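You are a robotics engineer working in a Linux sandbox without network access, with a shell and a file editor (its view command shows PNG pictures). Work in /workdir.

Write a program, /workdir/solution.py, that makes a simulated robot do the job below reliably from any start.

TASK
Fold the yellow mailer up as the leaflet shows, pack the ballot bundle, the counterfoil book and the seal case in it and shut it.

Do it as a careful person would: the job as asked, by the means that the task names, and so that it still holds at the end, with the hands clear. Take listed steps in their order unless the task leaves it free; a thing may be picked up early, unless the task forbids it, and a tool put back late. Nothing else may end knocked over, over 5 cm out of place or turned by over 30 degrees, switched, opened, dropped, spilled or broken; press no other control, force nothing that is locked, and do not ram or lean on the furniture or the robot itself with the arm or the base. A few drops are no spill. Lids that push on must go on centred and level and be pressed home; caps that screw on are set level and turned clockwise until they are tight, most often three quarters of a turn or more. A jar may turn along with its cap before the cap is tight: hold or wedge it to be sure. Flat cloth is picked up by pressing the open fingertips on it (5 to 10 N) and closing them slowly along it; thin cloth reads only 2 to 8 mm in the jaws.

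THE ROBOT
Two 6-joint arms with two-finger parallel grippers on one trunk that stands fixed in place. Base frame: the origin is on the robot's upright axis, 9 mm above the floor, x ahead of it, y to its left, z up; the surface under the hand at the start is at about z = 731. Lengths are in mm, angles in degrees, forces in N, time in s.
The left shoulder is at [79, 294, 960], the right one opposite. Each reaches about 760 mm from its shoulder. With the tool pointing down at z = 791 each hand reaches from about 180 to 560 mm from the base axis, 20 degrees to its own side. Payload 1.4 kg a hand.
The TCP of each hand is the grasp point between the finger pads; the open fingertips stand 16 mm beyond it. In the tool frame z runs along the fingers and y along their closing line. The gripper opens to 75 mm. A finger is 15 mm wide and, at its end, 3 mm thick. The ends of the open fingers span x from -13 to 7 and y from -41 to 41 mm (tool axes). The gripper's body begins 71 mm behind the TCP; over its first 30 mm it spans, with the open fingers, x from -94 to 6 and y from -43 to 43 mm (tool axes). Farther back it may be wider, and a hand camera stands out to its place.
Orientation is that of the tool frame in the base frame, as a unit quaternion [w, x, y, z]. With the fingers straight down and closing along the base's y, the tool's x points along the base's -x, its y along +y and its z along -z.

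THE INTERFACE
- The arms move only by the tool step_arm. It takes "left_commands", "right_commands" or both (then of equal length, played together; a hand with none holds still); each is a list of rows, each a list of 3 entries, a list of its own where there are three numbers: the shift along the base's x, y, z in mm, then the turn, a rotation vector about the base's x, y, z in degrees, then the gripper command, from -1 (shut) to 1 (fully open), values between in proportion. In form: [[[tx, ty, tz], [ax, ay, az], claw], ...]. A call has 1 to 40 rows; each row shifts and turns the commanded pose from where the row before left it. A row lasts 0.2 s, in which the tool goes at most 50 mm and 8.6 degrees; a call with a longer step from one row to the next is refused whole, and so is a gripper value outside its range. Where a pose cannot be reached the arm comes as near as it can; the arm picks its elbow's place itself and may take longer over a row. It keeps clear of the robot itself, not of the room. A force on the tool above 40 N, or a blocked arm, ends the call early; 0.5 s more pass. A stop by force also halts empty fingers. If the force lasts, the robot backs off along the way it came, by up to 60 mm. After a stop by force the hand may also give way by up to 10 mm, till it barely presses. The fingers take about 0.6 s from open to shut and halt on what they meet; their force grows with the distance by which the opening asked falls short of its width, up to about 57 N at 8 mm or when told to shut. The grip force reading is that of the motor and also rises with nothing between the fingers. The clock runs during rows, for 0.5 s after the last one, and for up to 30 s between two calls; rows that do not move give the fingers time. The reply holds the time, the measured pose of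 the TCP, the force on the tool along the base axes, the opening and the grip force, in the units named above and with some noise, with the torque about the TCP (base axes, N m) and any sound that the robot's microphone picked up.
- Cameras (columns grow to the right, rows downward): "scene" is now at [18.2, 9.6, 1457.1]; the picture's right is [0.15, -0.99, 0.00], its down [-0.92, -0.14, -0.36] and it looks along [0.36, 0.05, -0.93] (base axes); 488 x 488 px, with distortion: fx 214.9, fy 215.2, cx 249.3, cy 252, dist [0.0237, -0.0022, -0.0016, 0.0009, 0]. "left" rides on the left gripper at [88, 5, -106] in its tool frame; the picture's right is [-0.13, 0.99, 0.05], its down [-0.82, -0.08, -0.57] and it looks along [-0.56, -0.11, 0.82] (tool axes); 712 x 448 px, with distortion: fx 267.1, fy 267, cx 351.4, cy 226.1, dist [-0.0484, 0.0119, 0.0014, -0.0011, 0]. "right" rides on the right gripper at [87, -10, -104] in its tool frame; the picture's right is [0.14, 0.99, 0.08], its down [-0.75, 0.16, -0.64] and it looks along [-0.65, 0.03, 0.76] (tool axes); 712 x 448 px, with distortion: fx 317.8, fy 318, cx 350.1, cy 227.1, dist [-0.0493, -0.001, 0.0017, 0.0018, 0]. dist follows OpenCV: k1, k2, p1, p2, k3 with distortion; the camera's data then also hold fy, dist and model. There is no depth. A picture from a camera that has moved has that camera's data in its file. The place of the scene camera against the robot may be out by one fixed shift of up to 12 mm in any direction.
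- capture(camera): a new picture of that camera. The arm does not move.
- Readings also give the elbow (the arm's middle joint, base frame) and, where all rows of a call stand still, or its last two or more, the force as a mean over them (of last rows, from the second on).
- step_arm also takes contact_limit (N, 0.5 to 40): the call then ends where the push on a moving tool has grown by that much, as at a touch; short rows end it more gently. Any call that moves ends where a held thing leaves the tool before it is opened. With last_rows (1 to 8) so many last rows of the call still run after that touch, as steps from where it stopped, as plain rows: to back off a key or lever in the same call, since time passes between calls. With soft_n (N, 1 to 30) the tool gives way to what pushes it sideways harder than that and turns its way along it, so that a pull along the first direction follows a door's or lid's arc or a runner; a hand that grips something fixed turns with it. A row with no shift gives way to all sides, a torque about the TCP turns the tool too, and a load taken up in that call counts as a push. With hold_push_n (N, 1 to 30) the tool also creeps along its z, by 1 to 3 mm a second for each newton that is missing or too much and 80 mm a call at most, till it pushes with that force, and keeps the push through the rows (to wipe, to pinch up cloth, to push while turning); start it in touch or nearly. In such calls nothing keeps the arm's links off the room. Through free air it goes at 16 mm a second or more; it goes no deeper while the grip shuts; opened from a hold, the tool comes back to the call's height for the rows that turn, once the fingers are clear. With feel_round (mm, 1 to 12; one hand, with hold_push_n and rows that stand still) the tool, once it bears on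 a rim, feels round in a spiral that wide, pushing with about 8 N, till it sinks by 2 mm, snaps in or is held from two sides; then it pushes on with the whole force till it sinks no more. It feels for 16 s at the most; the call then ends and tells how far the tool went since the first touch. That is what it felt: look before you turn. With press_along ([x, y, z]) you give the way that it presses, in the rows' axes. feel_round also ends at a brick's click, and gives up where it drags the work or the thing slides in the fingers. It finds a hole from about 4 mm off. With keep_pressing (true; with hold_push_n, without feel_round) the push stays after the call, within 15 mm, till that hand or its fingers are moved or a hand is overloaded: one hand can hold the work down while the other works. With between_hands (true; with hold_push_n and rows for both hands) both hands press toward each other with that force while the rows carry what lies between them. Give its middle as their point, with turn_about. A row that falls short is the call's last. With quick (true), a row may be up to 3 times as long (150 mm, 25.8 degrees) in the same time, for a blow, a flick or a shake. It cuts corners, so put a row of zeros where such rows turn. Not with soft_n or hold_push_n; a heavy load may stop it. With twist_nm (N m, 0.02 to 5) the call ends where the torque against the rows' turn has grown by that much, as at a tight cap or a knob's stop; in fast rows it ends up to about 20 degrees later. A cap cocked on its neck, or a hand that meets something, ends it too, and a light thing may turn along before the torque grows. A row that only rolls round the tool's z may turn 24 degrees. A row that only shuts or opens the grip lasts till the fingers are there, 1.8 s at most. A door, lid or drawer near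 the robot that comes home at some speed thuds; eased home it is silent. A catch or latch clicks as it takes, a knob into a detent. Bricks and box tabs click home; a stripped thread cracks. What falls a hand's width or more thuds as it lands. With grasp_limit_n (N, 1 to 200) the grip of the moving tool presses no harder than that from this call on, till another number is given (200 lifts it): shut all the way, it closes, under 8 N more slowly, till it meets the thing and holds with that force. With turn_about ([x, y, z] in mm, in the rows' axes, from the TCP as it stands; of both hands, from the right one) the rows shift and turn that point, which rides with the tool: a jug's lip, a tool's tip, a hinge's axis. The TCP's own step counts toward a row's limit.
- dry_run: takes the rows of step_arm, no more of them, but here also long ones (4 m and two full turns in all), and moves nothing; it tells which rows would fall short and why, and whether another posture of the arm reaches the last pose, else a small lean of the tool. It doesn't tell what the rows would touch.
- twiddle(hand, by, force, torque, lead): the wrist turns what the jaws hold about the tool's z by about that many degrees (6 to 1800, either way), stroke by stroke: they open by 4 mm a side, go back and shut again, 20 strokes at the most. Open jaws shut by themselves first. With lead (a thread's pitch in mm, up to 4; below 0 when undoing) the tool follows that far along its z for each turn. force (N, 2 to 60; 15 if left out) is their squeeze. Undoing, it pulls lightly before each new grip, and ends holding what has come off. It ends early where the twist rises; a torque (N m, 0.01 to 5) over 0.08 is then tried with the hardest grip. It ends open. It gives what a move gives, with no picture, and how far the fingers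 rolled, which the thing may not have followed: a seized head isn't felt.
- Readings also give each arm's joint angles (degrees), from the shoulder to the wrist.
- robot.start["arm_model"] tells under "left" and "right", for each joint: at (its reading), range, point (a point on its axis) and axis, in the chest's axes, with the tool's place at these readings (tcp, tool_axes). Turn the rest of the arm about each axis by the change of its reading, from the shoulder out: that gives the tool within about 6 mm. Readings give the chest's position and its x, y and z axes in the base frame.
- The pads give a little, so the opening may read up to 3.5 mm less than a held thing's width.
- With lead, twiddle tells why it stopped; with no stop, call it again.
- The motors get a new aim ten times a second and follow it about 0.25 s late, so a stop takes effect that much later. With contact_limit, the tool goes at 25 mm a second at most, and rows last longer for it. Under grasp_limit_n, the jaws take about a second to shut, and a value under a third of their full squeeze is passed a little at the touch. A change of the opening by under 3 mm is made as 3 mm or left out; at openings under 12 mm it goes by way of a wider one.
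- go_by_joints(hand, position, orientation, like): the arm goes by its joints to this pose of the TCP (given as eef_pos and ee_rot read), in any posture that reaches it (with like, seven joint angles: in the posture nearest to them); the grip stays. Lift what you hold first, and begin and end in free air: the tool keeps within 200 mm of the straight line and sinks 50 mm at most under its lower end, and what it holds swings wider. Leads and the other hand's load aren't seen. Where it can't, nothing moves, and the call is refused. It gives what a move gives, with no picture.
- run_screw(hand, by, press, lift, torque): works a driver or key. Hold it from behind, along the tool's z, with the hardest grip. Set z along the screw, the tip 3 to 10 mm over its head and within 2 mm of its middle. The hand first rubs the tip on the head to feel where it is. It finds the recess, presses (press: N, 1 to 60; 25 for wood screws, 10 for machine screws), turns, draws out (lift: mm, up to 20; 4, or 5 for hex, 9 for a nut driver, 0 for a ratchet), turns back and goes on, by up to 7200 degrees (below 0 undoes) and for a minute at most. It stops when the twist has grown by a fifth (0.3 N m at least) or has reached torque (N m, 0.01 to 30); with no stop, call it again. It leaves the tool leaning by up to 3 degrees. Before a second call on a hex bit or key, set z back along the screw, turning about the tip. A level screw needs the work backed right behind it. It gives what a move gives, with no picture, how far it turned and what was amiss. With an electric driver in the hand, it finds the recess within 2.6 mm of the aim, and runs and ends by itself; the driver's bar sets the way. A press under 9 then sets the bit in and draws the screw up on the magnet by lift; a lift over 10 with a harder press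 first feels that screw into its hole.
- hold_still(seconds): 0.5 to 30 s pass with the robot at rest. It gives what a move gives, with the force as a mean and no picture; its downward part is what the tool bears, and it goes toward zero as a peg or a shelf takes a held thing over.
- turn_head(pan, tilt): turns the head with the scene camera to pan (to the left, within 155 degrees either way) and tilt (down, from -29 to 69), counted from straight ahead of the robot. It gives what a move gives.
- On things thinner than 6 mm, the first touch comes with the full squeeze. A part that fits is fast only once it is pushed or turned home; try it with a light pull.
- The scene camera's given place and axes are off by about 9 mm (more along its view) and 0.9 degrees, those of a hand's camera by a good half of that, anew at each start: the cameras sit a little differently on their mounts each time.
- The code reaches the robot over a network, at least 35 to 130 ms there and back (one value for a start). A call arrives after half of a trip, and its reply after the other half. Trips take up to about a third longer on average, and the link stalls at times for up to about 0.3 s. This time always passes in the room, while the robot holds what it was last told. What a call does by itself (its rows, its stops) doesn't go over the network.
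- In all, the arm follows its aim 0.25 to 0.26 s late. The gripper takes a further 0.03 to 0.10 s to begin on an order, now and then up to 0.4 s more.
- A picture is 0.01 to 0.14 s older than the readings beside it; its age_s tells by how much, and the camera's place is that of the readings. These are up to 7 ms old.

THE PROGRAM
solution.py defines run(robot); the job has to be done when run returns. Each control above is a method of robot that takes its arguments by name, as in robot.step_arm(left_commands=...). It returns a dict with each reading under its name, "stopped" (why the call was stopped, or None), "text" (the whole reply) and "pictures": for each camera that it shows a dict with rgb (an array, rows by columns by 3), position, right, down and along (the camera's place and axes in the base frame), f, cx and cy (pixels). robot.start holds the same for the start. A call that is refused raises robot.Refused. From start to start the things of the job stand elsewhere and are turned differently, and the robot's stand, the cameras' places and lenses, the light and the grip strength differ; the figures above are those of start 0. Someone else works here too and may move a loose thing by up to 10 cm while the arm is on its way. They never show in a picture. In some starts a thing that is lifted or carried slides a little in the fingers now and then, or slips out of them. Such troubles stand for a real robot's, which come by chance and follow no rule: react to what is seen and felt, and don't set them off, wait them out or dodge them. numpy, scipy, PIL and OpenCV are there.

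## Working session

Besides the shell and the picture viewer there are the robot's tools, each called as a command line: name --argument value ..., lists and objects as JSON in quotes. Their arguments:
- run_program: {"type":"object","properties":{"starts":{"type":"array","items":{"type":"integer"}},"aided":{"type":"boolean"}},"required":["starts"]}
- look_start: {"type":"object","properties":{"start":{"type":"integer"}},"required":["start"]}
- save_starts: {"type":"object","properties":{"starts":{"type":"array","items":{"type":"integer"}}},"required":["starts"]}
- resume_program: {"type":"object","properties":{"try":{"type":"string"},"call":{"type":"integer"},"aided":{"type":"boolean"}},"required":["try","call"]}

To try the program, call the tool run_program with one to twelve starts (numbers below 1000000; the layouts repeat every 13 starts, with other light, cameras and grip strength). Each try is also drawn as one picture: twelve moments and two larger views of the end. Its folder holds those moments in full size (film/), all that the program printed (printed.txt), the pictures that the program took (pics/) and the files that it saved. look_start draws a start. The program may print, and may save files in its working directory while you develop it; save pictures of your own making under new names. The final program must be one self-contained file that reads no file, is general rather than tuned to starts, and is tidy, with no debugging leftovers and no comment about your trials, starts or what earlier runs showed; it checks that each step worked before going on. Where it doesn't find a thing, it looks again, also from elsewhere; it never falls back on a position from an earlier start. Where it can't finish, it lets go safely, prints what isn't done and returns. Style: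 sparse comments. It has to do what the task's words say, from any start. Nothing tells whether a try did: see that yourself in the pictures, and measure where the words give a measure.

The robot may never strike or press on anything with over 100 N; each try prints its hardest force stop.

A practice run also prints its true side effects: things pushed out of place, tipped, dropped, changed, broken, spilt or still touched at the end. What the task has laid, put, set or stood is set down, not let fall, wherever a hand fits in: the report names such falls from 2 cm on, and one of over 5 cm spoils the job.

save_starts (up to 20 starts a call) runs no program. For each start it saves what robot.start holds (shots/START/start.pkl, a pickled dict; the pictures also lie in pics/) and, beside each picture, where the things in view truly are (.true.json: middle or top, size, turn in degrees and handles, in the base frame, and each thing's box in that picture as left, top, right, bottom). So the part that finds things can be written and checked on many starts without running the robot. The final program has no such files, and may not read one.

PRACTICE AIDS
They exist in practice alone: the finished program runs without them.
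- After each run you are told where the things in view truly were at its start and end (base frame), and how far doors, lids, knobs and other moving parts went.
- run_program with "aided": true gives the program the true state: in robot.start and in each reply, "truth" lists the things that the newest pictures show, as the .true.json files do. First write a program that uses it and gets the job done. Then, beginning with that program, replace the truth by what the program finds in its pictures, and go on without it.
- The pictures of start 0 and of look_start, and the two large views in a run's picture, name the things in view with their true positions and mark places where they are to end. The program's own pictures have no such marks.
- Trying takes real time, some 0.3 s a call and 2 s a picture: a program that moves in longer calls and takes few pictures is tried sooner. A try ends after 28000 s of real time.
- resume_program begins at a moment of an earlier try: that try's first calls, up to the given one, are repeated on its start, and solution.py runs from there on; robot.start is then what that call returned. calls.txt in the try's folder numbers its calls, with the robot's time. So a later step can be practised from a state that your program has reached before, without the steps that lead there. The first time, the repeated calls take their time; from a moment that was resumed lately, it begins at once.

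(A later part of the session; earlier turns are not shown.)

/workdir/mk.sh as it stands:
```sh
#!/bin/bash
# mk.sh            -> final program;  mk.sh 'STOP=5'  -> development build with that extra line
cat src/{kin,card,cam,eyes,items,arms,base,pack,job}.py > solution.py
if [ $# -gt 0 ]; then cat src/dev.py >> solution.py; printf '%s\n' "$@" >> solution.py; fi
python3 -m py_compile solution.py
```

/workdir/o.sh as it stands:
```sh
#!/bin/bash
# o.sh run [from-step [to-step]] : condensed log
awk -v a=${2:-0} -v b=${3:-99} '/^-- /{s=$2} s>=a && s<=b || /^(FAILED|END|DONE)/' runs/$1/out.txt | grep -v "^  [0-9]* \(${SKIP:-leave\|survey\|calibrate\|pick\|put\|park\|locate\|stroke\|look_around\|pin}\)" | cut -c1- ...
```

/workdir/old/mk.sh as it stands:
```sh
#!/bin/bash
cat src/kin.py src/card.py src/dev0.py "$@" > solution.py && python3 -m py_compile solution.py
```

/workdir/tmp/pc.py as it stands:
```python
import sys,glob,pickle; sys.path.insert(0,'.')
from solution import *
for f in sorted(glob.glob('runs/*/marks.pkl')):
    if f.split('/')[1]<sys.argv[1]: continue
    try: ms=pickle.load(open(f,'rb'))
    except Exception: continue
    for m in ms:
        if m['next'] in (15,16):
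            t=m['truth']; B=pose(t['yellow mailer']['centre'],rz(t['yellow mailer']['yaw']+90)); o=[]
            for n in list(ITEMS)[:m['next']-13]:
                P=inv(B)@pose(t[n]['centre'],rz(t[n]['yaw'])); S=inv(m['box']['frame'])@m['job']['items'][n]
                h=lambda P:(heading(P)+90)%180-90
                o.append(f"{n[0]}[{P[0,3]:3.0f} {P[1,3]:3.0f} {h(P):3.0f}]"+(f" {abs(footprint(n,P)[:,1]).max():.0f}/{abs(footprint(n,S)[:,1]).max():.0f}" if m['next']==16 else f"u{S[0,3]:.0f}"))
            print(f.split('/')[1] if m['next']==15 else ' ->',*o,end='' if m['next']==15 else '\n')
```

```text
truly, at the end (base frame, mm): yellow mailer middle [412.0, 4.0, 749.0], turned -86.0 degrees; yellow mailer left wall top middle [405.0, 109.0, 822.0], turned to 90.1 degrees (shut 90.0, open 0.0); yellow mailer right wall top middle [419.0, -101.0, 822.0], turned to 89.7 degrees (shut 90.0, open 0.0); yellow mailer right front ear middle [382.0, -103.0, 785.0], turned to 89.6 degrees (shut 90.0, open 0.0); yellow mailer left front ear middle [368.0, 107.0, 785.0], turned to 89.6 degrees (shut 90.0, open 0.0); yellow mailer left outer wall middle [405.0, 113.0, 786.0], turned to 89.6 degrees (shut 90.0, open 0.0); yellow mailer right outer wall middle [419.0, -104.0, 786.0], turned to 89.6 degrees (shut 90.0, open 0.0); yellow mailer left inner wall middle [405.0, 105.0, 786.0], turned to 89.4 degrees (shut 90.0, open 0.0); yellow mailer left lid wing middle [406.0, 99.0, 792.0], turned to 94.2 degrees (shut 90.0, open 0.0); yellow mailer right inner wall middle [419.0, -97.0, 786.0], turned to 89.7 degrees (shut 90.0, open 0.0); yellow mailer right lid wing middle [419.0, -91.0, 792.0], turned to 92.7 degrees (shut 90.0, open 0.0); yellow mailer front wall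 middle [345.0, 0.0, 786.0], turned to 89.3 degrees (shut 90.0, open 0.0); yellow mailer tuck flap middle [348.0, 0.0, 785.0], turned to 88.7 degrees (shut 90.0, open 0.0); yellow mailer lid middle [412.0, 4.0, 820.0], turned to 91.0 degrees (shut 90.0, open 0.0); leaflet middle [701.0, -457.0, 880.0], turned -92.0 degrees
truly, parts that move: yellow mailer right outer wall turns from 90 (shut) to 0 (open) degrees: -0 at the start, -0 to 90.3 on the way, 89.6 at the end; yellow mailer left inner wall turns from 90 (shut) to 0 (open) degrees: 0 at the start, 0 to 119.8 on the way, 89.4 at the end; yellow mailer left wall top turns from 90 (shut) to 0 (open) degrees: 0 at the start, -0.1 to 92.7 on the way, 90.1 at the end; yellow mailer right wall top turns from 90 (shut) to 0 (open) degrees: 0 at the start, -0.3 to 95.8 on the way, 89.7 at the end; yellow mailer left outer wall turns from 90 (shut) to 0 (open) degrees: 0 at the start, 0 to 90.4 on the way, 89.6 at the end; yellow mailer left back ear turns from 90 (shut) to 0 (open) degrees: 0 at the start, -28.1 to 156.9 on the way, 90 at the end; yellow mailer right inner wall turns from 90 (shut) to 0 (open) degrees: 0 at the start, 0 to 109.8 on the way, 89.7 at the end; yellow mailer right back ear turns from 90 (shut) to 0 (open) degrees: 0 at the start, -28.1 to 161.6 on the way, 89.6 at the end

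start 618: the program ran to its end; ended at 903 s after 466 calls; force stops 0; side effects: none; picture: runs/121_start618/film.png
truly, at the start (base frame, mm): yellow mailer middle [408.0, 133.0, 743.0], turned -112.0 degrees; ballot bundle middle [374.0, -290.0, 750.0], turned 0.0 degrees; yellow mailer inside top [411.0, 131.0, 745.0], turned -112.0 degrees; counterfoil book middle [297.0, 485.0, 750.0], turned 135.0 degrees; seal case middle [449.0, 475.0, 750.0], turned -91.0 degrees; yellow mailer right front ear middle [262.0, 46.0, 743.0], turned to -0.0 degrees (shut 90.0, open 0.0); yellow mailer right wall top middle [338.0, -38.0, 743.0], turned to 0.0 degrees (shut 90.0, open 0.0); yellow mailer right outer wall middle [353.0, -1.0, 743.0], turned to -0.0 degrees (shut 90.0, open 0.0); yellow mailer right inner wall middle [323.0, -75.0, 743.0], turned to 0.0 degrees (shut 90.0, open 0.0); yellow mailer left front ear middle [365.0, 296.0, 743.0], turned to -0.0 degrees (shut 90.0, open 0.0); yellow mailer right back ear middle [451.0, -31.0, 743.0], turned to 0.0 degrees (shut 90.0, open 0.0); yellow mailer front wall middle [313.0, 172.0, 743.0], turned to 0.0 degrees (shut 90.0, open 0.0); yellow mailer left wall top middle [478.0, 304.0, 743.0], turned to 0.0 degrees (shut 90.0, open 0.0); yellow mailer left inner wall middle [492.0, 340.0, 743.0], turned to 0.0 degrees (shut 90.0, open 0.0); yellow mailer left outer wall middle [463.0, 267.0, 743.0], turned to 0.0 degrees (shut 90.0, open 0.0); yellow mailer back wall middle [503.0, 94.0, 743.0], turned to -0.0 degrees (shut 90.0, open 0.0)
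truly, at the end (base frame, mm): yellow mailer middle [421.0, 4.0, 743.0], turned -87.0 degrees; yellow mailer left wall top middle [416.0, 109.0, 816.0], turned to 89.5 degrees (shut 90.0, open 0.0); yellow mailer right wall top middle [427.0, -101.0, 816.0], turned to 89.8 degrees (shut 90.0, open 0.0); yellow mailer right front ear middle [390.0, -103.0, 779.0], turned to 89.6 degrees (shut 90.0, open 0.0); yellow mailer left front ear middle [379.0, 107.0, 779.0], turned to 89.6 degrees (shut 90.0, open 0.0); yellow mailer left outer wall middle [415.0, 112.0, 780.0], turned to 89.6 degrees (shut 90.0, open 0.0); yellow mailer right outer wall middle [427.0, -105.0, 780.0], turned to 89.6 degrees (shut 90.0, open 0.0); yellow mailer left inner wall middle [416.0, 105.0, 780.0], turned to 90.0 degrees (shut 90.0, open 0.0); yellow mailer left lid wing middle [417.0, 99.0, 786.0], turned to 92.9 degrees (shut 90.0, open 0.0); yellow mailer right inner wall middle [427.0, -97.0, 780.0], turned to 89.7 degrees (shut 90.0, open 0.0); yellow mailer right lid wing middle [427.0, -91.0, 786.0], turned to 94.8 degrees (shut 90.0, open 0.0); yellow mailer front wall middle [354.0, 0.0, 779.0], turned to 89.3 degrees (shut 90.0, open 0.0); yellow mailer lid middle [422.0, 4.0, 814.0], turned to 91.1 degrees (shut 90.0, open 0.0); yellow mailer tuck flap middle [358.0, 0.0, 778.0], turned to 88.5 degrees (shut 90.0, open 0.0); leaflet middle [759.0, -312.0, 874.0], turned -92.0 degrees
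truly, parts that move: yellow mailer right front ear turns from 90 (shut) to 0 (open) degrees: -0 at the start, -74.1 to 172 on the way, 89.6 at the end; yellow mailer right wall top turns from 90 (shut) to 0 (open) degrees: 0 at the start, -0.3 to 95.5 on the way, 89.8 at the end; yellow mailer right outer wall turns from 90 (shut) to 0 (open) degrees: -0 at the start, -0.1 to 90.3 on the way, 89.6 at the end; yellow mailer right inner wall turns from 90 (shut) to 0 (open) degrees: 0 at the start, 0 to 109.8 on the way, 89.7 at the end; yellow mailer left front ear turns from 90 (shut) to 0 (open) degrees: -0 at the start, -74.1 to 171.9 on the way, 89.6 at the end; yellow mailer right back ear turns from 90 (shut) to 0 (open) degrees: 0 at the start, -30.5 to 167.8 on the way, 89.6 at the end; yellow mailer front wall turns from 90 (shut) to 0 (open) degrees: 0 at the start, 0 to 160.3 on the way, 89.3 at the end; yellow mailer left wall top turns from 90 (shut) to 0 (open) degrees: 0 at the start, -0.1 to 91.3 on the way, 89.5 at the end

start 619: the program ran to its end; ended at 920 s after 488 calls; force stops 0; side effects: none; picture: runs/121_start619/film.png
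truly, at the start (base frame, mm): yellow mailer middle [413.0, 3.0, 739.0], turned -59.0 degrees; ballot bundle middle [379.0, -323.0, 746.0], turned -178.0 degrees; yellow mailer inside top [416.0, 5.0, 741.0], turned -59.0 degrees; counterfoil book middle [446.0, 327.0, 746.0], turned 106.0 degrees; seal case middle [653.0, 295.0, 746.0], turned 177.0 degrees; yellow mailer front wall middle [325.0, -50.0, 739.0], turned to 0.0 degrees (shut 90.0, open 0.0); yellow mailer left front ear middle [256.0, 66.0, 739.0], turned to -0.0 degrees (shut 90.0, open 0.0); yellow mailer left inner wall middle [297.0, 195.0, 739.0], turned to 0.0 degrees (shut 90.0, open 0.0); yellow mailer left wall top middle [317.0, 161.0, 739.0], turned to 0.0 degrees (shut 90.0, open 0.0); yellow mailer left outer wall middle [338.0, 127.0, 739.0], turned to 0.0 degrees (shut 90.0, open 0.0); yellow mailer right front ear middle [396.0, -165.0, 739.0], turned to -0.0 degrees (shut 90.0, open 0.0); yellow mailer left back ear middle [430.0, 171.0, 739.0], turned to 0.0 degrees (shut 90.0, open 0.0); yellow mailer right outer wall middle [488.0, -121.0, 739.0], turned to 0.0 degrees (shut 90.0, open 0.0); yellow mailer back wall middle [501.0, 56.0, 739.0], turned to -0.0 degrees (shut 90.0, open 0.0); yellow mailer right wall top middle [509.0, -155.0, 739.0], turned to 0.0 degrees (shut 90.0, open 0.0); yellow mailer left lid wing middle [524.0, 215.0, 739.0], turned to 0.0 degrees (shut 90.0, open 0.0)
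truly, at the end (base frame, mm): yellow mailer middle [407.0, -1.0, 739.0], turned -85.0 degrees; yellow mailer left wall top middle [398.0, 104.0, 812.0], turned to 90.8 degrees (shut 90.0, open 0.0); yellow mailer right wall top middle [416.0, -106.0, 812.0], turned to 90.4 degrees (shut 90.0, open 0.0); yellow mailer right front ear middle [379.0, -109.0, 775.0], turned to 89.6 degrees (shut 90.0, open 0.0); yellow mailer left front ear middle [361.0, 101.0, 775.0], turned to 89.6 degrees (shut 90.0, open 0.0); yellow mailer left outer wall middle [398.0, 107.0, 776.0], turned to 89.6 degrees (shut 90.0, open 0.0); yellow mailer left inner wall middle [398.0, 100.0, 776.0], turned to 88.6 degrees (shut 90.0, open 0.0); yellow mailer left lid wing middle [399.0, 95.0, 783.0], turned to 92.5 degrees (shut 90.0, open 0.0); yellow mailer right outer wall middle [416.0, -109.0, 776.0], turned to 89.6 degrees (shut 90.0, open 0.0); yellow mailer right inner wall middle [415.0, -102.0, 776.0], turned to 89.0 degrees (shut 90.0, open 0.0); yellow mailer right lid wing middle [415.0, -96.0, 783.0], turned to 92.6 degrees (shut 90.0, open 0.0); yellow mailer lid middle [407.0, -1.0, 810.0], turned to 91.0 degrees (shut 90.0, open 0.0); yellow mailer front wall middle [340.0, -7.0, 776.0], turned to 89.3 degrees (shut 90.0, open 0.0); yellow mailer tuck flap middle [343.0, -6.0, 775.0], turned to 88.7 degrees (shut 90.0, open 0.0); leaflet middle [735.0, -371.0, 871.0], turned -91.0 degrees
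truly, parts that move: yellow mailer front wall turns from 90 (shut) to 0 (open) degrees: 0 at the start, 0 to 160.2 on the way, 89.3 at the end; yellow mailer left front ear turns from 90 (shut) to 0 (open) degrees: -0 at the start, -73.7 to 171.9 on the way, 89.6 at the end; yellow mailer left inner wall turns from 90 (shut) to 0 (open) degrees: 0 at the start, 0 to 110.1 on the way, 88.6 at the end; yellow mailer left wall top turns from 90 (shut) to 0 (open) degrees: 0 at the start, -0.2 to 93.3 on the way, 90.8 at the end; yellow mailer left outer wall turns from 90 (shut) to 0 (open) degrees: 0 at the start, 0 to 90.4 on the way, 89.6 at the end; yellow mailer right front ear turns from 90 (shut) to 0 (open) degrees: -0 at the start, -73.7 to 172 on the way, 89.6 at the end; yellow mailer left back ear turns from 90 (shut) to 0 (open) degrees: 0 at the start, -29.6 to 161.9 on the way, 89.6 at the end; yellow mailer right outer wall turns from 90 (shut) to 0 (open) degrees: 0 at the start, 0 to 90.3 on the way, 89.6 at the end

start 620: the program ran to its end; ended at 1045 s after 564 calls; force stops 0; side effects: none; picture: runs/121_start620/film.png
truly, at the start (base frame, mm): yellow mailer middle [422.0, -108.0, 734.0], turned 27.0 degrees; ballot bundle middle [462.0, 487.0, 740.0], turned -72.0 degrees; yellow mailer inside top [420.0, -105.0, 735.0], turned 27.0 degrees; counterfoil book middle [482.0, -340.0, 740.0], turned -23.0 degrees; seal case middle [609.0, 348.0, 740.0], turned -116.0 degrees; yellow mailer left back ear middle [255.0, -78.0, 734.0], turned to 0.0 degrees (shut 90.0, open 0.0); yellow mailer left outer wall middle [292.0, -173.0, 734.0], turned to -0.0 degrees (shut 90.0, open 0.0); yellow mailer back wall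 middle [376.0, -16.0, 734.0], turned to -0.0 degrees (shut 90.0, open 0.0); yellow mailer left wall top middle [256.0, -191.0, 734.0], turned to 0.0 degrees (shut 90.0, open 0.0); yellow mailer left inner wall middle [221.0, -208.0, 734.0], turned to 0.0 degrees (shut 90.0, open 0.0); yellow mailer left lid wing middle [219.0, 20.0, 734.0], turned to 0.0 degrees (shut 90.0, open 0.0); yellow mailer left front ear middle [346.0, -259.0, 734.0], turned to -0.0 degrees (shut 90.0, open 0.0); yellow mailer lid middle [330.0, 75.0, 734.0], turned to -0.0 degrees (shut 90.0, open 0.0); yellow mailer front wall middle [468.0, -200.0, 734.0], turned to 0.0 degrees (shut 90.0, open 0.0); yellow mailer right back ear middle [497.0, 43.0, 734.0], turned to 0.0 degrees (shut 90.0, open 0.0); yellow mailer right outer wall middle [551.0, -43.0, 734.0], turned to 0.0 degrees (shut 90.0, open 0.0)
truly, at the end (base frame, mm): yellow mailer middle [409.0, -4.0, 734.0], turned -87.0 degrees; yellow mailer left wall top middle [404.0, 101.0, 807.0], turned to 89.7 degrees (shut 90.0, open 0.0); yellow mailer right wall top middle [414.0, -109.0, 807.0], turned to 90.8 degrees (shut 90.0, open 0.0); yellow mailer right front ear middle [377.0, -111.0, 769.0], turned to 89.6 degrees (shut 90.0, open 0.0); yellow mailer left front ear middle [367.0, 99.0, 769.0], turned to 89.6 degrees (shut 90.0, open 0.0); yellow mailer left outer wall middle [404.0, 104.0, 771.0], turned to 89.6 degrees (shut 90.0, open 0.0); yellow mailer right outer wall middle [414.0, -113.0, 771.0], turned to 89.6 degrees (shut 90.0, open 0.0); yellow mailer left inner wall middle [404.0, 97.0, 771.0], turned to 89.8 degrees (shut 90.0, open 0.0); yellow mailer left lid wing middle [405.0, 91.0, 777.0], turned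 to 93.0 degrees (shut 90.0, open 0.0); yellow mailer right inner wall middle [414.0, -106.0, 771.0], turned to 88.7 degrees (shut 90.0, open 0.0); yellow mailer right lid wing middle [414.0, -100.0, 777.0], turned to 93.5 degrees (shut 90.0, open 0.0); yellow mailer lid middle [409.0, -4.0, 804.0], turned to 91.0 degrees (shut 90.0, open 0.0); yellow mailer front wall middle [342.0, -7.0, 770.0], turned to 89.3 degrees (shut 90.0, open 0.0); yellow mailer tuck flap middle [345.0, -7.0, 769.0], turned to 88.7 degrees (shut 90.0, open 0.0); yellow mailer back wall middle [475.0, -1.0, 770.0], turned to 91.0 degrees (shut 90.0, open 0.0)
truly, parts that move: yellow mailer left back ear turns from 90 (shut) to 0 (open) degrees: 0 at the start, -29.3 to 158.4 on the way, 89.6 at the end; yellow mailer left outer wall turns from 90 (shut) to 0 (open) degrees: -0 at the start, -0 to 90.4 on the way, 89.6 at the end; yellow mailer back wall turns from 90 (shut) to 0 (open) degrees: -0 at the start, -0.8 to 149.4 on the way, 91 at the end; yellow mailer left wall top turns from 90 (shut) to 0 (open) degrees: 0 at the start, -0.1 to 93 on the way, 89.7 at the end; yellow mailer left inner wall turns from 90 (shut) to 0 (open) degrees: 0 at the start, 0 to 115.4 on the way, 89.8 at the end; yellow mailer left lid wing turns from 90 (shut) to 0 (open) degrees: 0 at the start, 0 to 169.4 on the way, 93 at the end; yellow mailer left front ear turns from 90 (shut) to 0 (open) degrees: -0 at the start, -72.7 to 169.6 on the way, 89.6 at the end; yellow mailer lid turns from 90 (shut) to 0 (open) degrees: -0 at the start, -15.9 to 91 on the way, 91 at the end

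start 621: the program ran to its end; ended at 1117 s after 591 calls; force stops 0; side effects: none; picture: runs/121_start621/film.png
truly, at the start (base frame, mm): yellow mailer middle [423.0, 75.0, 737.0], turned 138.0 degrees; ballot bundle middle [579.0, 318.0, 743.0], turned 157.0 degrees; yellow mailer inside top [420.0, 72.0, 738.0], turned 138.0 degrees; counterfoil book middle [425.0, -389.0, 743.0], turned -175.0 degrees; seal case middle [436.0, 375.0, 743.0], turned 131.0 degrees; yellow mailer lid middle [285.0, -77.0, 737.0], turned to -0.0 degrees (shut 90.0, open 0.0); yellow mailer back wall middle [353.0, -2.0, 737.0], turned to -0.0 degrees (shut 90.0, open 0.0); yellow mailer left lid wing middle [377.0, -161.0, 737.0], turned to 0.0 degrees (shut 90.0, open 0.0); yellow mailer tuck flap middle [220.0, -150.0, 737.0], turned to -0.0 degrees (shut 90.0, open 0.0); yellow mailer left back ear middle [455.0, -92.0, 737.0], turned to 0.0 degrees (shut 90.0, open 0.0); yellow mailer right lid wing middle [193.0, 6.0, 737.0], turned to 0.0 degrees (shut 90.0, open 0.0); yellow mailer right back ear middle [254.0, 90.0, 737.0], turned to 0.0 degrees (shut 90.0, open 0.0); yellow mailer left outer wall middle [530.0, -23.0, 737.0], turned to -0.0 degrees (shut 90.0, open 0.0); yellow mailer left wall top middle [560.0, -49.0, 737.0], turned to 0.0 degrees (shut 90.0, open 0.0); yellow mailer right outer wall middle [315.0, 172.0, 737.0], turned to -0.0 degrees (shut 90.0, open 0.0); yellow mailer left inner wall middle [589.0, -76.0, 737.0], turned to 0.0 degrees (shut 90.0, open 0.0)
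truly, at the end (base frame, mm): yellow mailer middle [408.0, 0.0, 737.0], turned -85.0 degrees; yellow mailer left wall top middle [398.0, 105.0, 810.0], turned to 90.2 degrees (shut 90.0, open 0.0); yellow mailer right wall top middle [418.0, -105.0, 810.0], turned to 89.9 degrees (shut 90.0, open 0.0); yellow mailer right front ear middle [381.0, -108.0, 772.0], turned to 89.6 degrees (shut 90.0, open 0.0); yellow mailer left front ear middle [362.0, 101.0, 772.0], turned to 89.6 degrees (shut 90.0, open 0.0); yellow mailer left outer wall middle [398.0, 108.0, 773.0], turned to 89.6 degrees (shut 90.0, open 0.0); yellow mailer right outer wall middle [418.0, -108.0, 773.0], turned to 89.6 degrees (shut 90.0, open 0.0); yellow mailer left inner wall middle [399.0, 101.0, 774.0], turned to 89.2 degrees (shut 90.0, open 0.0); yellow mailer left lid wing middle [400.0, 95.0, 780.0], turned to 93.6 degrees (shut 90.0, open 0.0); yellow mailer right inner wall middle [418.0, -101.0, 774.0], turned to 89.5 degrees (shut 90.0, open 0.0); yellow mailer right lid wing middle [418.0, -96.0, 780.0], turned to 92.2 degrees (shut 90.0, open 0.0); yellow mailer front wall middle [342.0, -6.0, 773.0], turned to 89.3 degrees (shut 90.0, open 0.0); yellow mailer tuck flap middle [345.0, -6.0, 772.0], turned to 88.7 degrees (shut 90.0, open 0.0); yellow mailer lid middle [408.0, 0.0, 807.0], turned to 91.0 degrees (shut 90.0, open 0.0); yellow mailer back wall middle [474.0, 6.0, 773.0], turned to 91.0 degrees (shut 90.0, open 0.0); leaflet middle [717.0, -437.0, 868.0], turned -102.0 degrees
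truly, parts that move: yellow mailer lid turns from 90 (shut) to 0 (open) degrees: -0 at the start, -16.2 to 91 on the way, 91 at the end; yellow mailer back wall turns from 90 (shut) to 0 (open) degrees: -0 at the start, -0.8 to 149.6 on the way, 91 at the end; yellow mailer left lid wing turns from 90 (shut) to 0 (open) degrees: 0 at the start, 0 to 170.5 on the way, 93.6 at the end; yellow mailer tuck flap turns from 90 (shut) to 0 (open) degrees: -0 at the start, -2.1 to 139.1 on the way, 88.7 at the end; yellow mailer left back ear turns from 90 (shut) to 0 (open) degrees: 0 at the start, -30.3 to 152.9 on the way, 89.6 at the end; yellow mailer right lid wing turns from 90 (shut) to 0 (open) degrees: 0 at the start, 0 to 168 on the way, 92.2 at the end; yellow mailer right back ear turns from 90 (shut) to 0 (open) degrees: 0 at the start, -30.3 to 167.8 on the way, 89.6 at the end; yellow mailer left outer wall turns from 90 (shut) to 0 (open) degrees: -0 at the start, -0 to 90.4 on the way, 89.6 at the end

start 622: the program ran to its end; ended at 1095 s after 608 calls; force stops 0; side effects: none; picture: runs/121_start622/film.png
truly, at the start (base frame, mm): yellow mailer middle [418.0, 143.0, 751.0], turned -169.0 degrees; ballot bundle middle [547.0, 353.0, 757.0], turned -20.0 degrees; yellow mailer inside top [419.0, 139.0, 752.0], turned -169.0 degrees; counterfoil book middle [367.0, -268.0, 757.0], turned -141.0 degrees; seal case middle [372.0, 339.0, 757.0], turned 107.0 degrees; yellow mailer right back ear middle [305.0, 18.0, 751.0], turned to 0.0 degrees (shut 90.0, open 0.0); yellow mailer right lid wing middle [335.0, -82.0, 751.0], turned to 0.0 degrees (shut 90.0, open 0.0); yellow mailer right front ear middle [266.0,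 217.0, 751.0], turned to -0.0 degrees (shut 90.0, open 0.0); yellow mailer front wall middle [398.0, 244.0, 751.0], turned to 0.0 degrees (shut 90.0, open 0.0); yellow mailer right wall top middle [237.0, 108.0, 751.0], turned to 0.0 degrees (shut 90.0, open 0.0); yellow mailer right outer wall middle [276.0, 115.0, 751.0], turned to -0.0 degrees (shut 90.0, open 0.0); yellow mailer right inner wall middle [198.0, 100.0, 751.0], turned to 0.0 degrees (shut 90.0, open 0.0); yellow mailer back wall middle [438.0, 42.0, 751.0], turned to -0.0 degrees (shut 90.0, open 0.0); yellow mailer lid middle [457.0, -57.0, 751.0], turned to 0.0 degrees (shut 90.0, open 0.0); yellow mailer left front ear middle [531.0, 269.0, 751.0], turned to -0.0 degrees (shut 90.0, open 0.0); yellow mailer tuck flap middle [476.0, -153.0, 751.0], turned to -0.0 degrees (shut 90.0, open 0.0)
truly, at the end (base frame, mm): yellow mailer middle [407.0, -3.0, 751.0], turned -87.0 degrees; yellow mailer left wall top middle [401.0, 102.0, 824.0], turned to 90.3 degrees (shut 90.0, open 0.0); yellow mailer right wall top middle [412.0, -108.0, 824.0], turned to 90.1 degrees (shut 90.0, open 0.0); yellow mailer right front ear middle [375.0, -110.0, 786.0], turned to 89.6 degrees (shut 90.0, open 0.0); yellow mailer left front ear middle [365.0, 100.0, 786.0], turned to 89.6 degrees (shut 90.0, open 0.0); yellow mailer left outer wall middle [401.0, 105.0, 788.0], turned to 89.6 degrees (shut 90.0, open 0.0); yellow mailer right outer wall middle [412.0, -112.0, 788.0], turned to 89.6 degrees (shut 90.0, open 0.0); yellow mailer right inner wall middle [412.0, -104.0, 788.0], turned to 89.3 degrees (shut 90.0, open 0.0); yellow mailer left inner wall middle [402.0, 98.0, 788.0], turned to 89.2 degrees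 (shut 90.0, open 0.0); yellow mailer right lid wing middle [412.0, -98.0, 794.0], turned to 93.5 degrees (shut 90.0, open 0.0); yellow mailer left lid wing middle [402.0, 92.0, 794.0], turned to 93.5 degrees (shut 90.0, open 0.0); yellow mailer front wall middle [340.0, -7.0, 787.0], turned to 89.3 degrees (shut 90.0, open 0.0); yellow mailer tuck flap middle [343.0, -6.0, 786.0], turned to 88.7 degrees (shut 90.0, open 0.0); yellow mailer lid middle [407.0, -3.0, 822.0], turned to 91.0 degrees (shut 90.0, open 0.0); yellow mailer back wall middle [472.0, 0.0, 788.0], turned to 91.0 degrees (shut 90.0, open 0.0); leaflet middle [717.0, -430.0, 882.0], turned -89.0 degrees
truly, parts that move: yellow mailer right back ear turns from 90 (shut) to 0 (open) degrees: 0 at the start, -29.6 to 164 on the way, 89.6 at the end; yellow mailer right lid wing turns from 90 (shut) to 0 (open) degrees: 0 at the start, 0 to 170.2 on the way, 93.5 at the end; yellow mailer right front ear turns from 90 (shut) to 0 (open) degrees: -0 at the start, -74.3 to 172 on the way, 89.6 at the end; yellow mailer front wall turns from 90 (shut) to 0 (open) degrees: 0 at the start, 0 to 160.3 on the way, 89.3 at the end; yellow mailer right wall top turns from 90 (shut) to 0 (open) degrees: 0 at the start, -0.3 to 94.5 on the way, 90.1 at the end; yellow mailer right outer wall turns from 90 (shut) to 0 (open) degrees: -0 at the start, -0 to 90.3 on the way, 89.6 at the end; yellow mailer right inner wall turns from 90 (shut) to 0 (open) degrees: 0 at the start, 0 to 109.1 on the way, 89.3 at the end; yellow mailer back wall turns from 90 (shut) to 0 (open) degrees: -0 at the start, -0.9 to 149.4 on the way, 91 at the end

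start 623: the program ran to its end; ended at 1055 s after 554 calls; force stops 0; side effects: none; picture: runs/121_start623/film.png
truly, at the start (base frame, mm): yellow mailer middle [477.0, 59.0, 743.0], turned -179.0 degrees; ballot bundle middle [525.0, -356.0, 750.0], turned -140.0 degrees; yellow mailer inside top [477.0, 55.0, 745.0], turned -179.0 degrees; counterfoil book middle [527.0, 286.0, 750.0], turned 53.0 degrees; seal case middle [451.0, 454.0, 750.0], turned -140.0 degrees; yellow mailer right back ear middle [343.0, -44.0, 743.0], turned to 0.0 degrees (shut 90.0, open 0.0); yellow mailer right inner wall middle [253.0, 57.0, 743.0], turned to 0.0 degrees (shut 90.0, open 0.0); yellow mailer right wall top middle [292.0, 57.0, 743.0], turned to 0.0 degrees (shut 90.0, open 0.0); yellow mailer right outer wall middle [332.0, 58.0, 743.0], turned to -0.0 degrees (shut 90.0, open 0.0); yellow mailer right lid wing middle [355.0, -147.0, 743.0], turned to 0.0 degrees (shut 90.0, open 0.0); yellow mailer right front ear middle [341.0, 160.0, 743.0], turned to -0.0 degrees (shut 90.0, open 0.0); yellow mailer back wall middle [478.0, -44.0, 743.0], turned to -0.0 degrees (shut 90.0, open 0.0); yellow mailer lid middle [479.0, -145.0, 743.0], turned to 0.0 degrees (shut 90.0, open 0.0); yellow mailer front wall middle [476.0, 162.0, 743.0], turned to 0.0 degrees (shut 90.0, open 0.0); yellow mailer tuck flap middle [481.0, -243.0, 743.0], turned to -0.0 degrees (shut 90.0, open 0.0); yellow mailer left back ear middle [613.0, -41.0, 743.0], turned to 0.0 degrees (shut 90.0, open 0.0)
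truly, at the end (base frame, mm): yellow mailer middle [405.0, -1.0, 743.0], turned -87.0 degrees; yellow mailer right wall top middle [410.0, -107.0, 816.0], turned to 90.4 degrees (shut 90.0, open 0.0); yellow mailer left wall top middle [400.0, 104.0, 816.0], turned to 89.0 degrees (shut 90.0, open 0.0); yellow mailer right front ear middle [373.0, -108.0, 779.0], turned to 89.6 degrees (shut 90.0, open 0.0); yellow mailer right outer wall middle [410.0, -110.0, 780.0], turned to 89.6 degrees (shut 90.0, open 0.0); yellow mailer left front ear middle [363.0, 102.0, 779.0], turned to 89.6 degrees (shut 90.0, open 0.0); yellow mailer left outer wall middle [400.0, 107.0, 780.0], turned to 89.6 degrees (shut 90.0, open 0.0); yellow mailer right inner wall middle [409.0, -103.0, 780.0], turned to 89.0 degrees (shut 90.0, open 0.0); yellow mailer right lid wing middle [410.0, -97.0, 787.0], turned to 93.0 degrees (shut 90.0, open 0.0); yellow mailer left inner wall middle [400.0, 100.0, 781.0], turned to 90.5 degrees (shut 90.0, open 0.0); yellow mailer left lid wing middle [401.0, 94.0, 787.0], turned to 93.0 degrees (shut 90.0, open 0.0); yellow mailer lid middle [405.0, -1.0, 814.0], turned to 91.0 degrees (shut 90.0, open 0.0); yellow mailer front wall middle [338.0, -4.0, 780.0], turned to 89.3 degrees (shut 90.0, open 0.0); yellow mailer tuck flap middle [341.0, -4.0, 779.0], turned to 88.7 degrees (shut 90.0, open 0.0); yellow mailer back wall middle [471.0, 1.0, 780.0], turned to 91.0 degrees (shut 90.0, open 0.0)
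truly, parts that move: yellow mailer right back ear turns from 90 (shut) to 0 (open) degrees: 0 at the start, -29.8 to 164 on the way, 89.6 at the end; yellow mailer right inner wall turns from 90 (shut) to 0 (open) degrees: 0 at the start, 0 to 101.7 on the way, 89 at the end; yellow mailer right wall top turns from 90 (shut) to 0 (open) degrees: 0 at the start, -0.3 to 94.5 on the way, 90.4 at the end; yellow mailer right outer wall turns from 90 (shut) to 0 (open) degrees: -0 at the start, -0 to 90.3 on the way, 89.6 at the end; yellow mailer right lid wing turns from 90 (shut) to 0 (open) degrees: 0 at the start, 0 to 170.1 on the way, 93 at the end; yellow mailer right front ear turns from 90 (shut) to 0 (open) degrees: -0 at the start, -74 to 172 on the way, 89.6 at the end; yellow mailer back wall turns from 90 (shut) to 0 (open) degrees: -0 at the start, -0.9 to 149.5 on the way, 91 at the end; yellow mailer lid turns from 90 (shut) to 0 (open) degrees: 0 at the start, -14.9 to 91 on the way, 91 at the end
```

```bash
cd /workdir && grep '!!\|FAILED' runs/121_start6*/out.txt | cut -c1-150; ./o.sh 121_start603 19 20 | cut -c1-190 | tail -24; ./o.sh 121_start618 20 20 | cut -c1-190 | tail -12; ./mk.sh; python tmp/pc.py 121 | cut -c1-200 | head -14
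```

```text
runs/121_start603/out.txt:!! put the counterfoil book aside: the counterfoil book is not in the hand
runs/121_start603/out.txt:!! put the ballot bundle aside: the ballot bundle is not in the hand
runs/121_start613/out.txt:!! put the counterfoil book aside: the counterfoil book is not under the hand
runs/121_start621/out.txt:!! put the ballot bundle aside: the ballot bundle is not under the hand
runs/121_start622/out.txt:!! put the counterfoil book aside: the counterfoil book is not in the hand
runs/121_start622/out.txt:!! pack the counterfoil book: the counterfoil book is not in the hand
runs/121_start622/out.txt:!! pack the counterfoil book: the counterfoil book is not in the hand
 * 497 see 0.94 [409 1 1] box[2 -1 0]
  498 crease_tuck r[70 40 236]e[-2 -1 0]F[-1 1 0]g50 box[2 -1 0] 
  499 crease_tuck r[70 40 236]e[0 -2 0]F[-2 0 0]g2 box[2 -1 0] lid=1
  500 crease_tuck r[86 40 195]e[1 1 3]F[-5 0 2]g2 l[-64 55 42]e[-4 2 -3]F[2 -1 4]g2 box[1 -1 0] b=85 lid=-15 tuck=104
  501 crease_tuck r[44 40 227]e[0 0 -1]F[-2 3 0]g2 l[-64 55 42]e[-2 2 -3]F[-1 1 4]g2 box[1 -1 0] b=90 lid=2 tuck=40
  502 crease_tuck r[44 40 227]e[0 0 0]F[-1 0 -1]g30 box[1 -1 0] 
 * 508 see 0.92 [410 0 1] box[0 0 0] tuck=42/nan
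== 19 call 509 t=950
-- 20 shut the lid
 * 512 see 0.94 [410 -1 1] box[0 1 0]
  513 span_tuck r[81 44 256]e[-2 -1 0]F[1 1 0]g70 box[0 1 0] 
  514 span_tuck r[51 40 170]e[-11 1 10]F[-1 1 9]g42 l[-52 87 73]e[-3 1 -2]F[1 0 7]g0 box[1 1 0] lid=7 tuck=115
 * 517 see 0.87 [413 3 1] box[-2 -3 0] lid=6/7 tuck=116/115
  518 lower_lid r[-40 40 91]e[-4 -2 -2]F[-2 2 7]g40 box[8 -1 2] lid=72 tuck=110
  519 lower_lid l[-3 45 130]e[-2 1 1]F[-1 1 0]g0 box[9 -1 2] 
  520 lower_lid l[-13 45 104]e[-2 5 -3]F[0 2 4]g0 box[10 -1 2] lid=76
  521 lower_lid r[-82 74 117]e[0 -2 2]F[2 -2 -1]g50 box[11 -1 3] tuck=100
  522 lower_lid r[-70 252 121]e[0 1 0]F[-2 0 -1]g0 box[11 -1 3] 
  524 shut l[-19 45 75]e[1 6 -1]F[-1 3 14]g0 box[11 -1 3] lid=91 tuck=88
  525 shut l[-19 45 143]e[2 1 3]F[0 1 -1]g0 box[11 -1 3] 
 * 529 see 0.99 [422 3 4] box[2 -1 1] lid=89/91 tuck=84/88
== 20 call 530 t=1005
DONE
END f=89 b=91 lid=91 tuck=88 lfe=90 lbe=90 lo=90 lt=90 li=89 lw=92 rfe=90 rbe=90 ro=90 rt=89 ri=90 rw=95 wall 1444
 * 453 see 0.93 [410 1 1] box[-3 -1 -1] lid=3/5 tuck=115/115
  454 lower_lid r[-42 40 92]e[-4 1 0]F[-2 0 6]g41 box[5 0 0] lid=71 tuck=112
  455 lower_lid l[-3 45 130]e[-1 1 -1]F[-2 0 0]g0 box[5 0 0] 
  456 lower_lid l[-13 45 104]e[-2 4 -2]F[0 0 4]g0 box[5 0 0] lid=75
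  457 lower_lid r[-84 74 118]e[0 0 3]F[1 -1 -2]g50 box[7 0 1] tuck=100
  458 lower_lid r[-70 250 130]e[-2 0 -2]F[-2 -1 1]g0 box[7 0 1] 
  460 shut l[-19 45 75]e[-1 4 0]F[1 3 15]g0 box[7 0 1] lid=91 tuck=88
  461 shut l[-19 45 143]e[1 1 2]F[-1 -1 -1]g0 box[7 0 1] 
 * 465 see 0.99 [417 2 3] box[0 0 0] lid=87/91 tuck=85/88
== 20 call 466 t=903
DONE
END f=89 b=91 lid=91 tuck=88 lfe=90 lbe=90 lo=90 lt=90 li=90 lw=93 rfe=90 rbe=90 ro=90 rt=90 ri=90 rw=95 wall 1417
121_start603 b[  3  38   1]u8 c[  8 -38   1]u8 -> b[  4  55   0] 82/66 c[ 10 -60   3] 86/64 s[  4  -4   0] 28/38
121_start612 b[  8  38   1]u11 c[ 10 -38  -2]u10 -> b[ 10  55  -1] 83/66 c[ 14 -59   3] 85/61 s[  4  -4   0] 28/38
121_start613 b[  2  38  -1]u6 c[  5 -37   1]u11 -> b[  2  58   1] 86/69 c[  8 -57   2] 82/61 s[ -0  -2  -1] 27/36
121_start614 b[  9  39   0]u9 c[  7 -38   1]u4 -> b[ 10  56   0] 83/67 c[ 11 -60   1] 84/61 s[  8  -4  -2] 29/37
121_start615 b[  8  38   0]u8 c[ 12 -38   1]u8 -> b[  9  55  -1] 83/65 c[ 17 -59   6] 87/63 s[  7  -4  -1] 29/28
121_start617 b[  6  39   0]u7 c[  5 -37  -2]u10 -> b[  6  57   0] 84/66 c[  5 -60  -3] 85/61 s[  4  -3   2] 28/37
121_start618 b[  7 -37   0]u8 c[  3  38   0]u7 -> b[  8 -56   1] 84/64 c[  3  62   1] 86/63 s[  5   3  -1] 28/39
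121_start619 b[  0 -37   1]u5 c[  8  38   1]u6 -> b[  0 -53  -1] 81/63 c[ 10  61   0] 84/64 s[  2   5   1] 30/38
121_start620 b[  6  38   0]u6 c[  5 -40  -1]u10 -> b[  4  55   1] 83/66 c[  5 -61   3] 86/63 s[  7  -4   0] 28/38
121_start621 b[  2  37  -1]u6 c[  9 -39   0]u7 -> b[  2  56   2] 85/65 c[ 12 -59   7] 88/63 s[  7  -3  -1] 28/37
121_start622 b[  4  39  -2]u5 c[  8 -39  -1]u7 -> b[  5  57   1] 85/67 c[  9 -59  -1] 83/62 s[  6  -3  -1] 28/32
121_start623 b[  3 -37   1]u5 c[  9  38   0]u12 -> b[  3 -54  -1] 82/64 c[ 10  61   1] 85/63 s[  6   5   0] 29/38
```

```bash
cd /workdir && ./mk.sh && cmp solution.py old/solution_121.py; awk 'length>120' solution.py | head; wc -l solution.py; grep -n "truth\|open(\|pickle\|print(" solution.py | head -20; grep -c "#" solution.py; python -m pyflakes solution.py 2>&1 | head
```

```text
1689 solution.py
839:                print(f"{what}: {trouble}")
872:def footprint(name, place):
922:        return cover([footprint(other, self.items[other]) for other in self.items.keys() - {name, *self.packed}])
936:        hidden = 1 if place is None else 1 - view.sees(footprint(name, place) + [0, 0, 16]).mean()
1050:        places = [place for place in places if values_at(free, footprint(name, place)).all()]
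1054:            return norm(place[:3, 3] - self.items[name][:3, 3]) + 30 * values_at(crowding, footprint(name, place)).max()
1081:        neat = name in self.laid and (abs(footprint(name, place)[:, :2] - [6, 0]) < [60, 90]).all()
1272:            if values_at(taken, footprint(name, first)).any() or not best_grasp(first, obstacles):
1688:            print(f"Stopped: {trouble}. Not done:", ", ".join(what for what, _ in steps[number:]))
4
python3.13: No module named pyflakes
```

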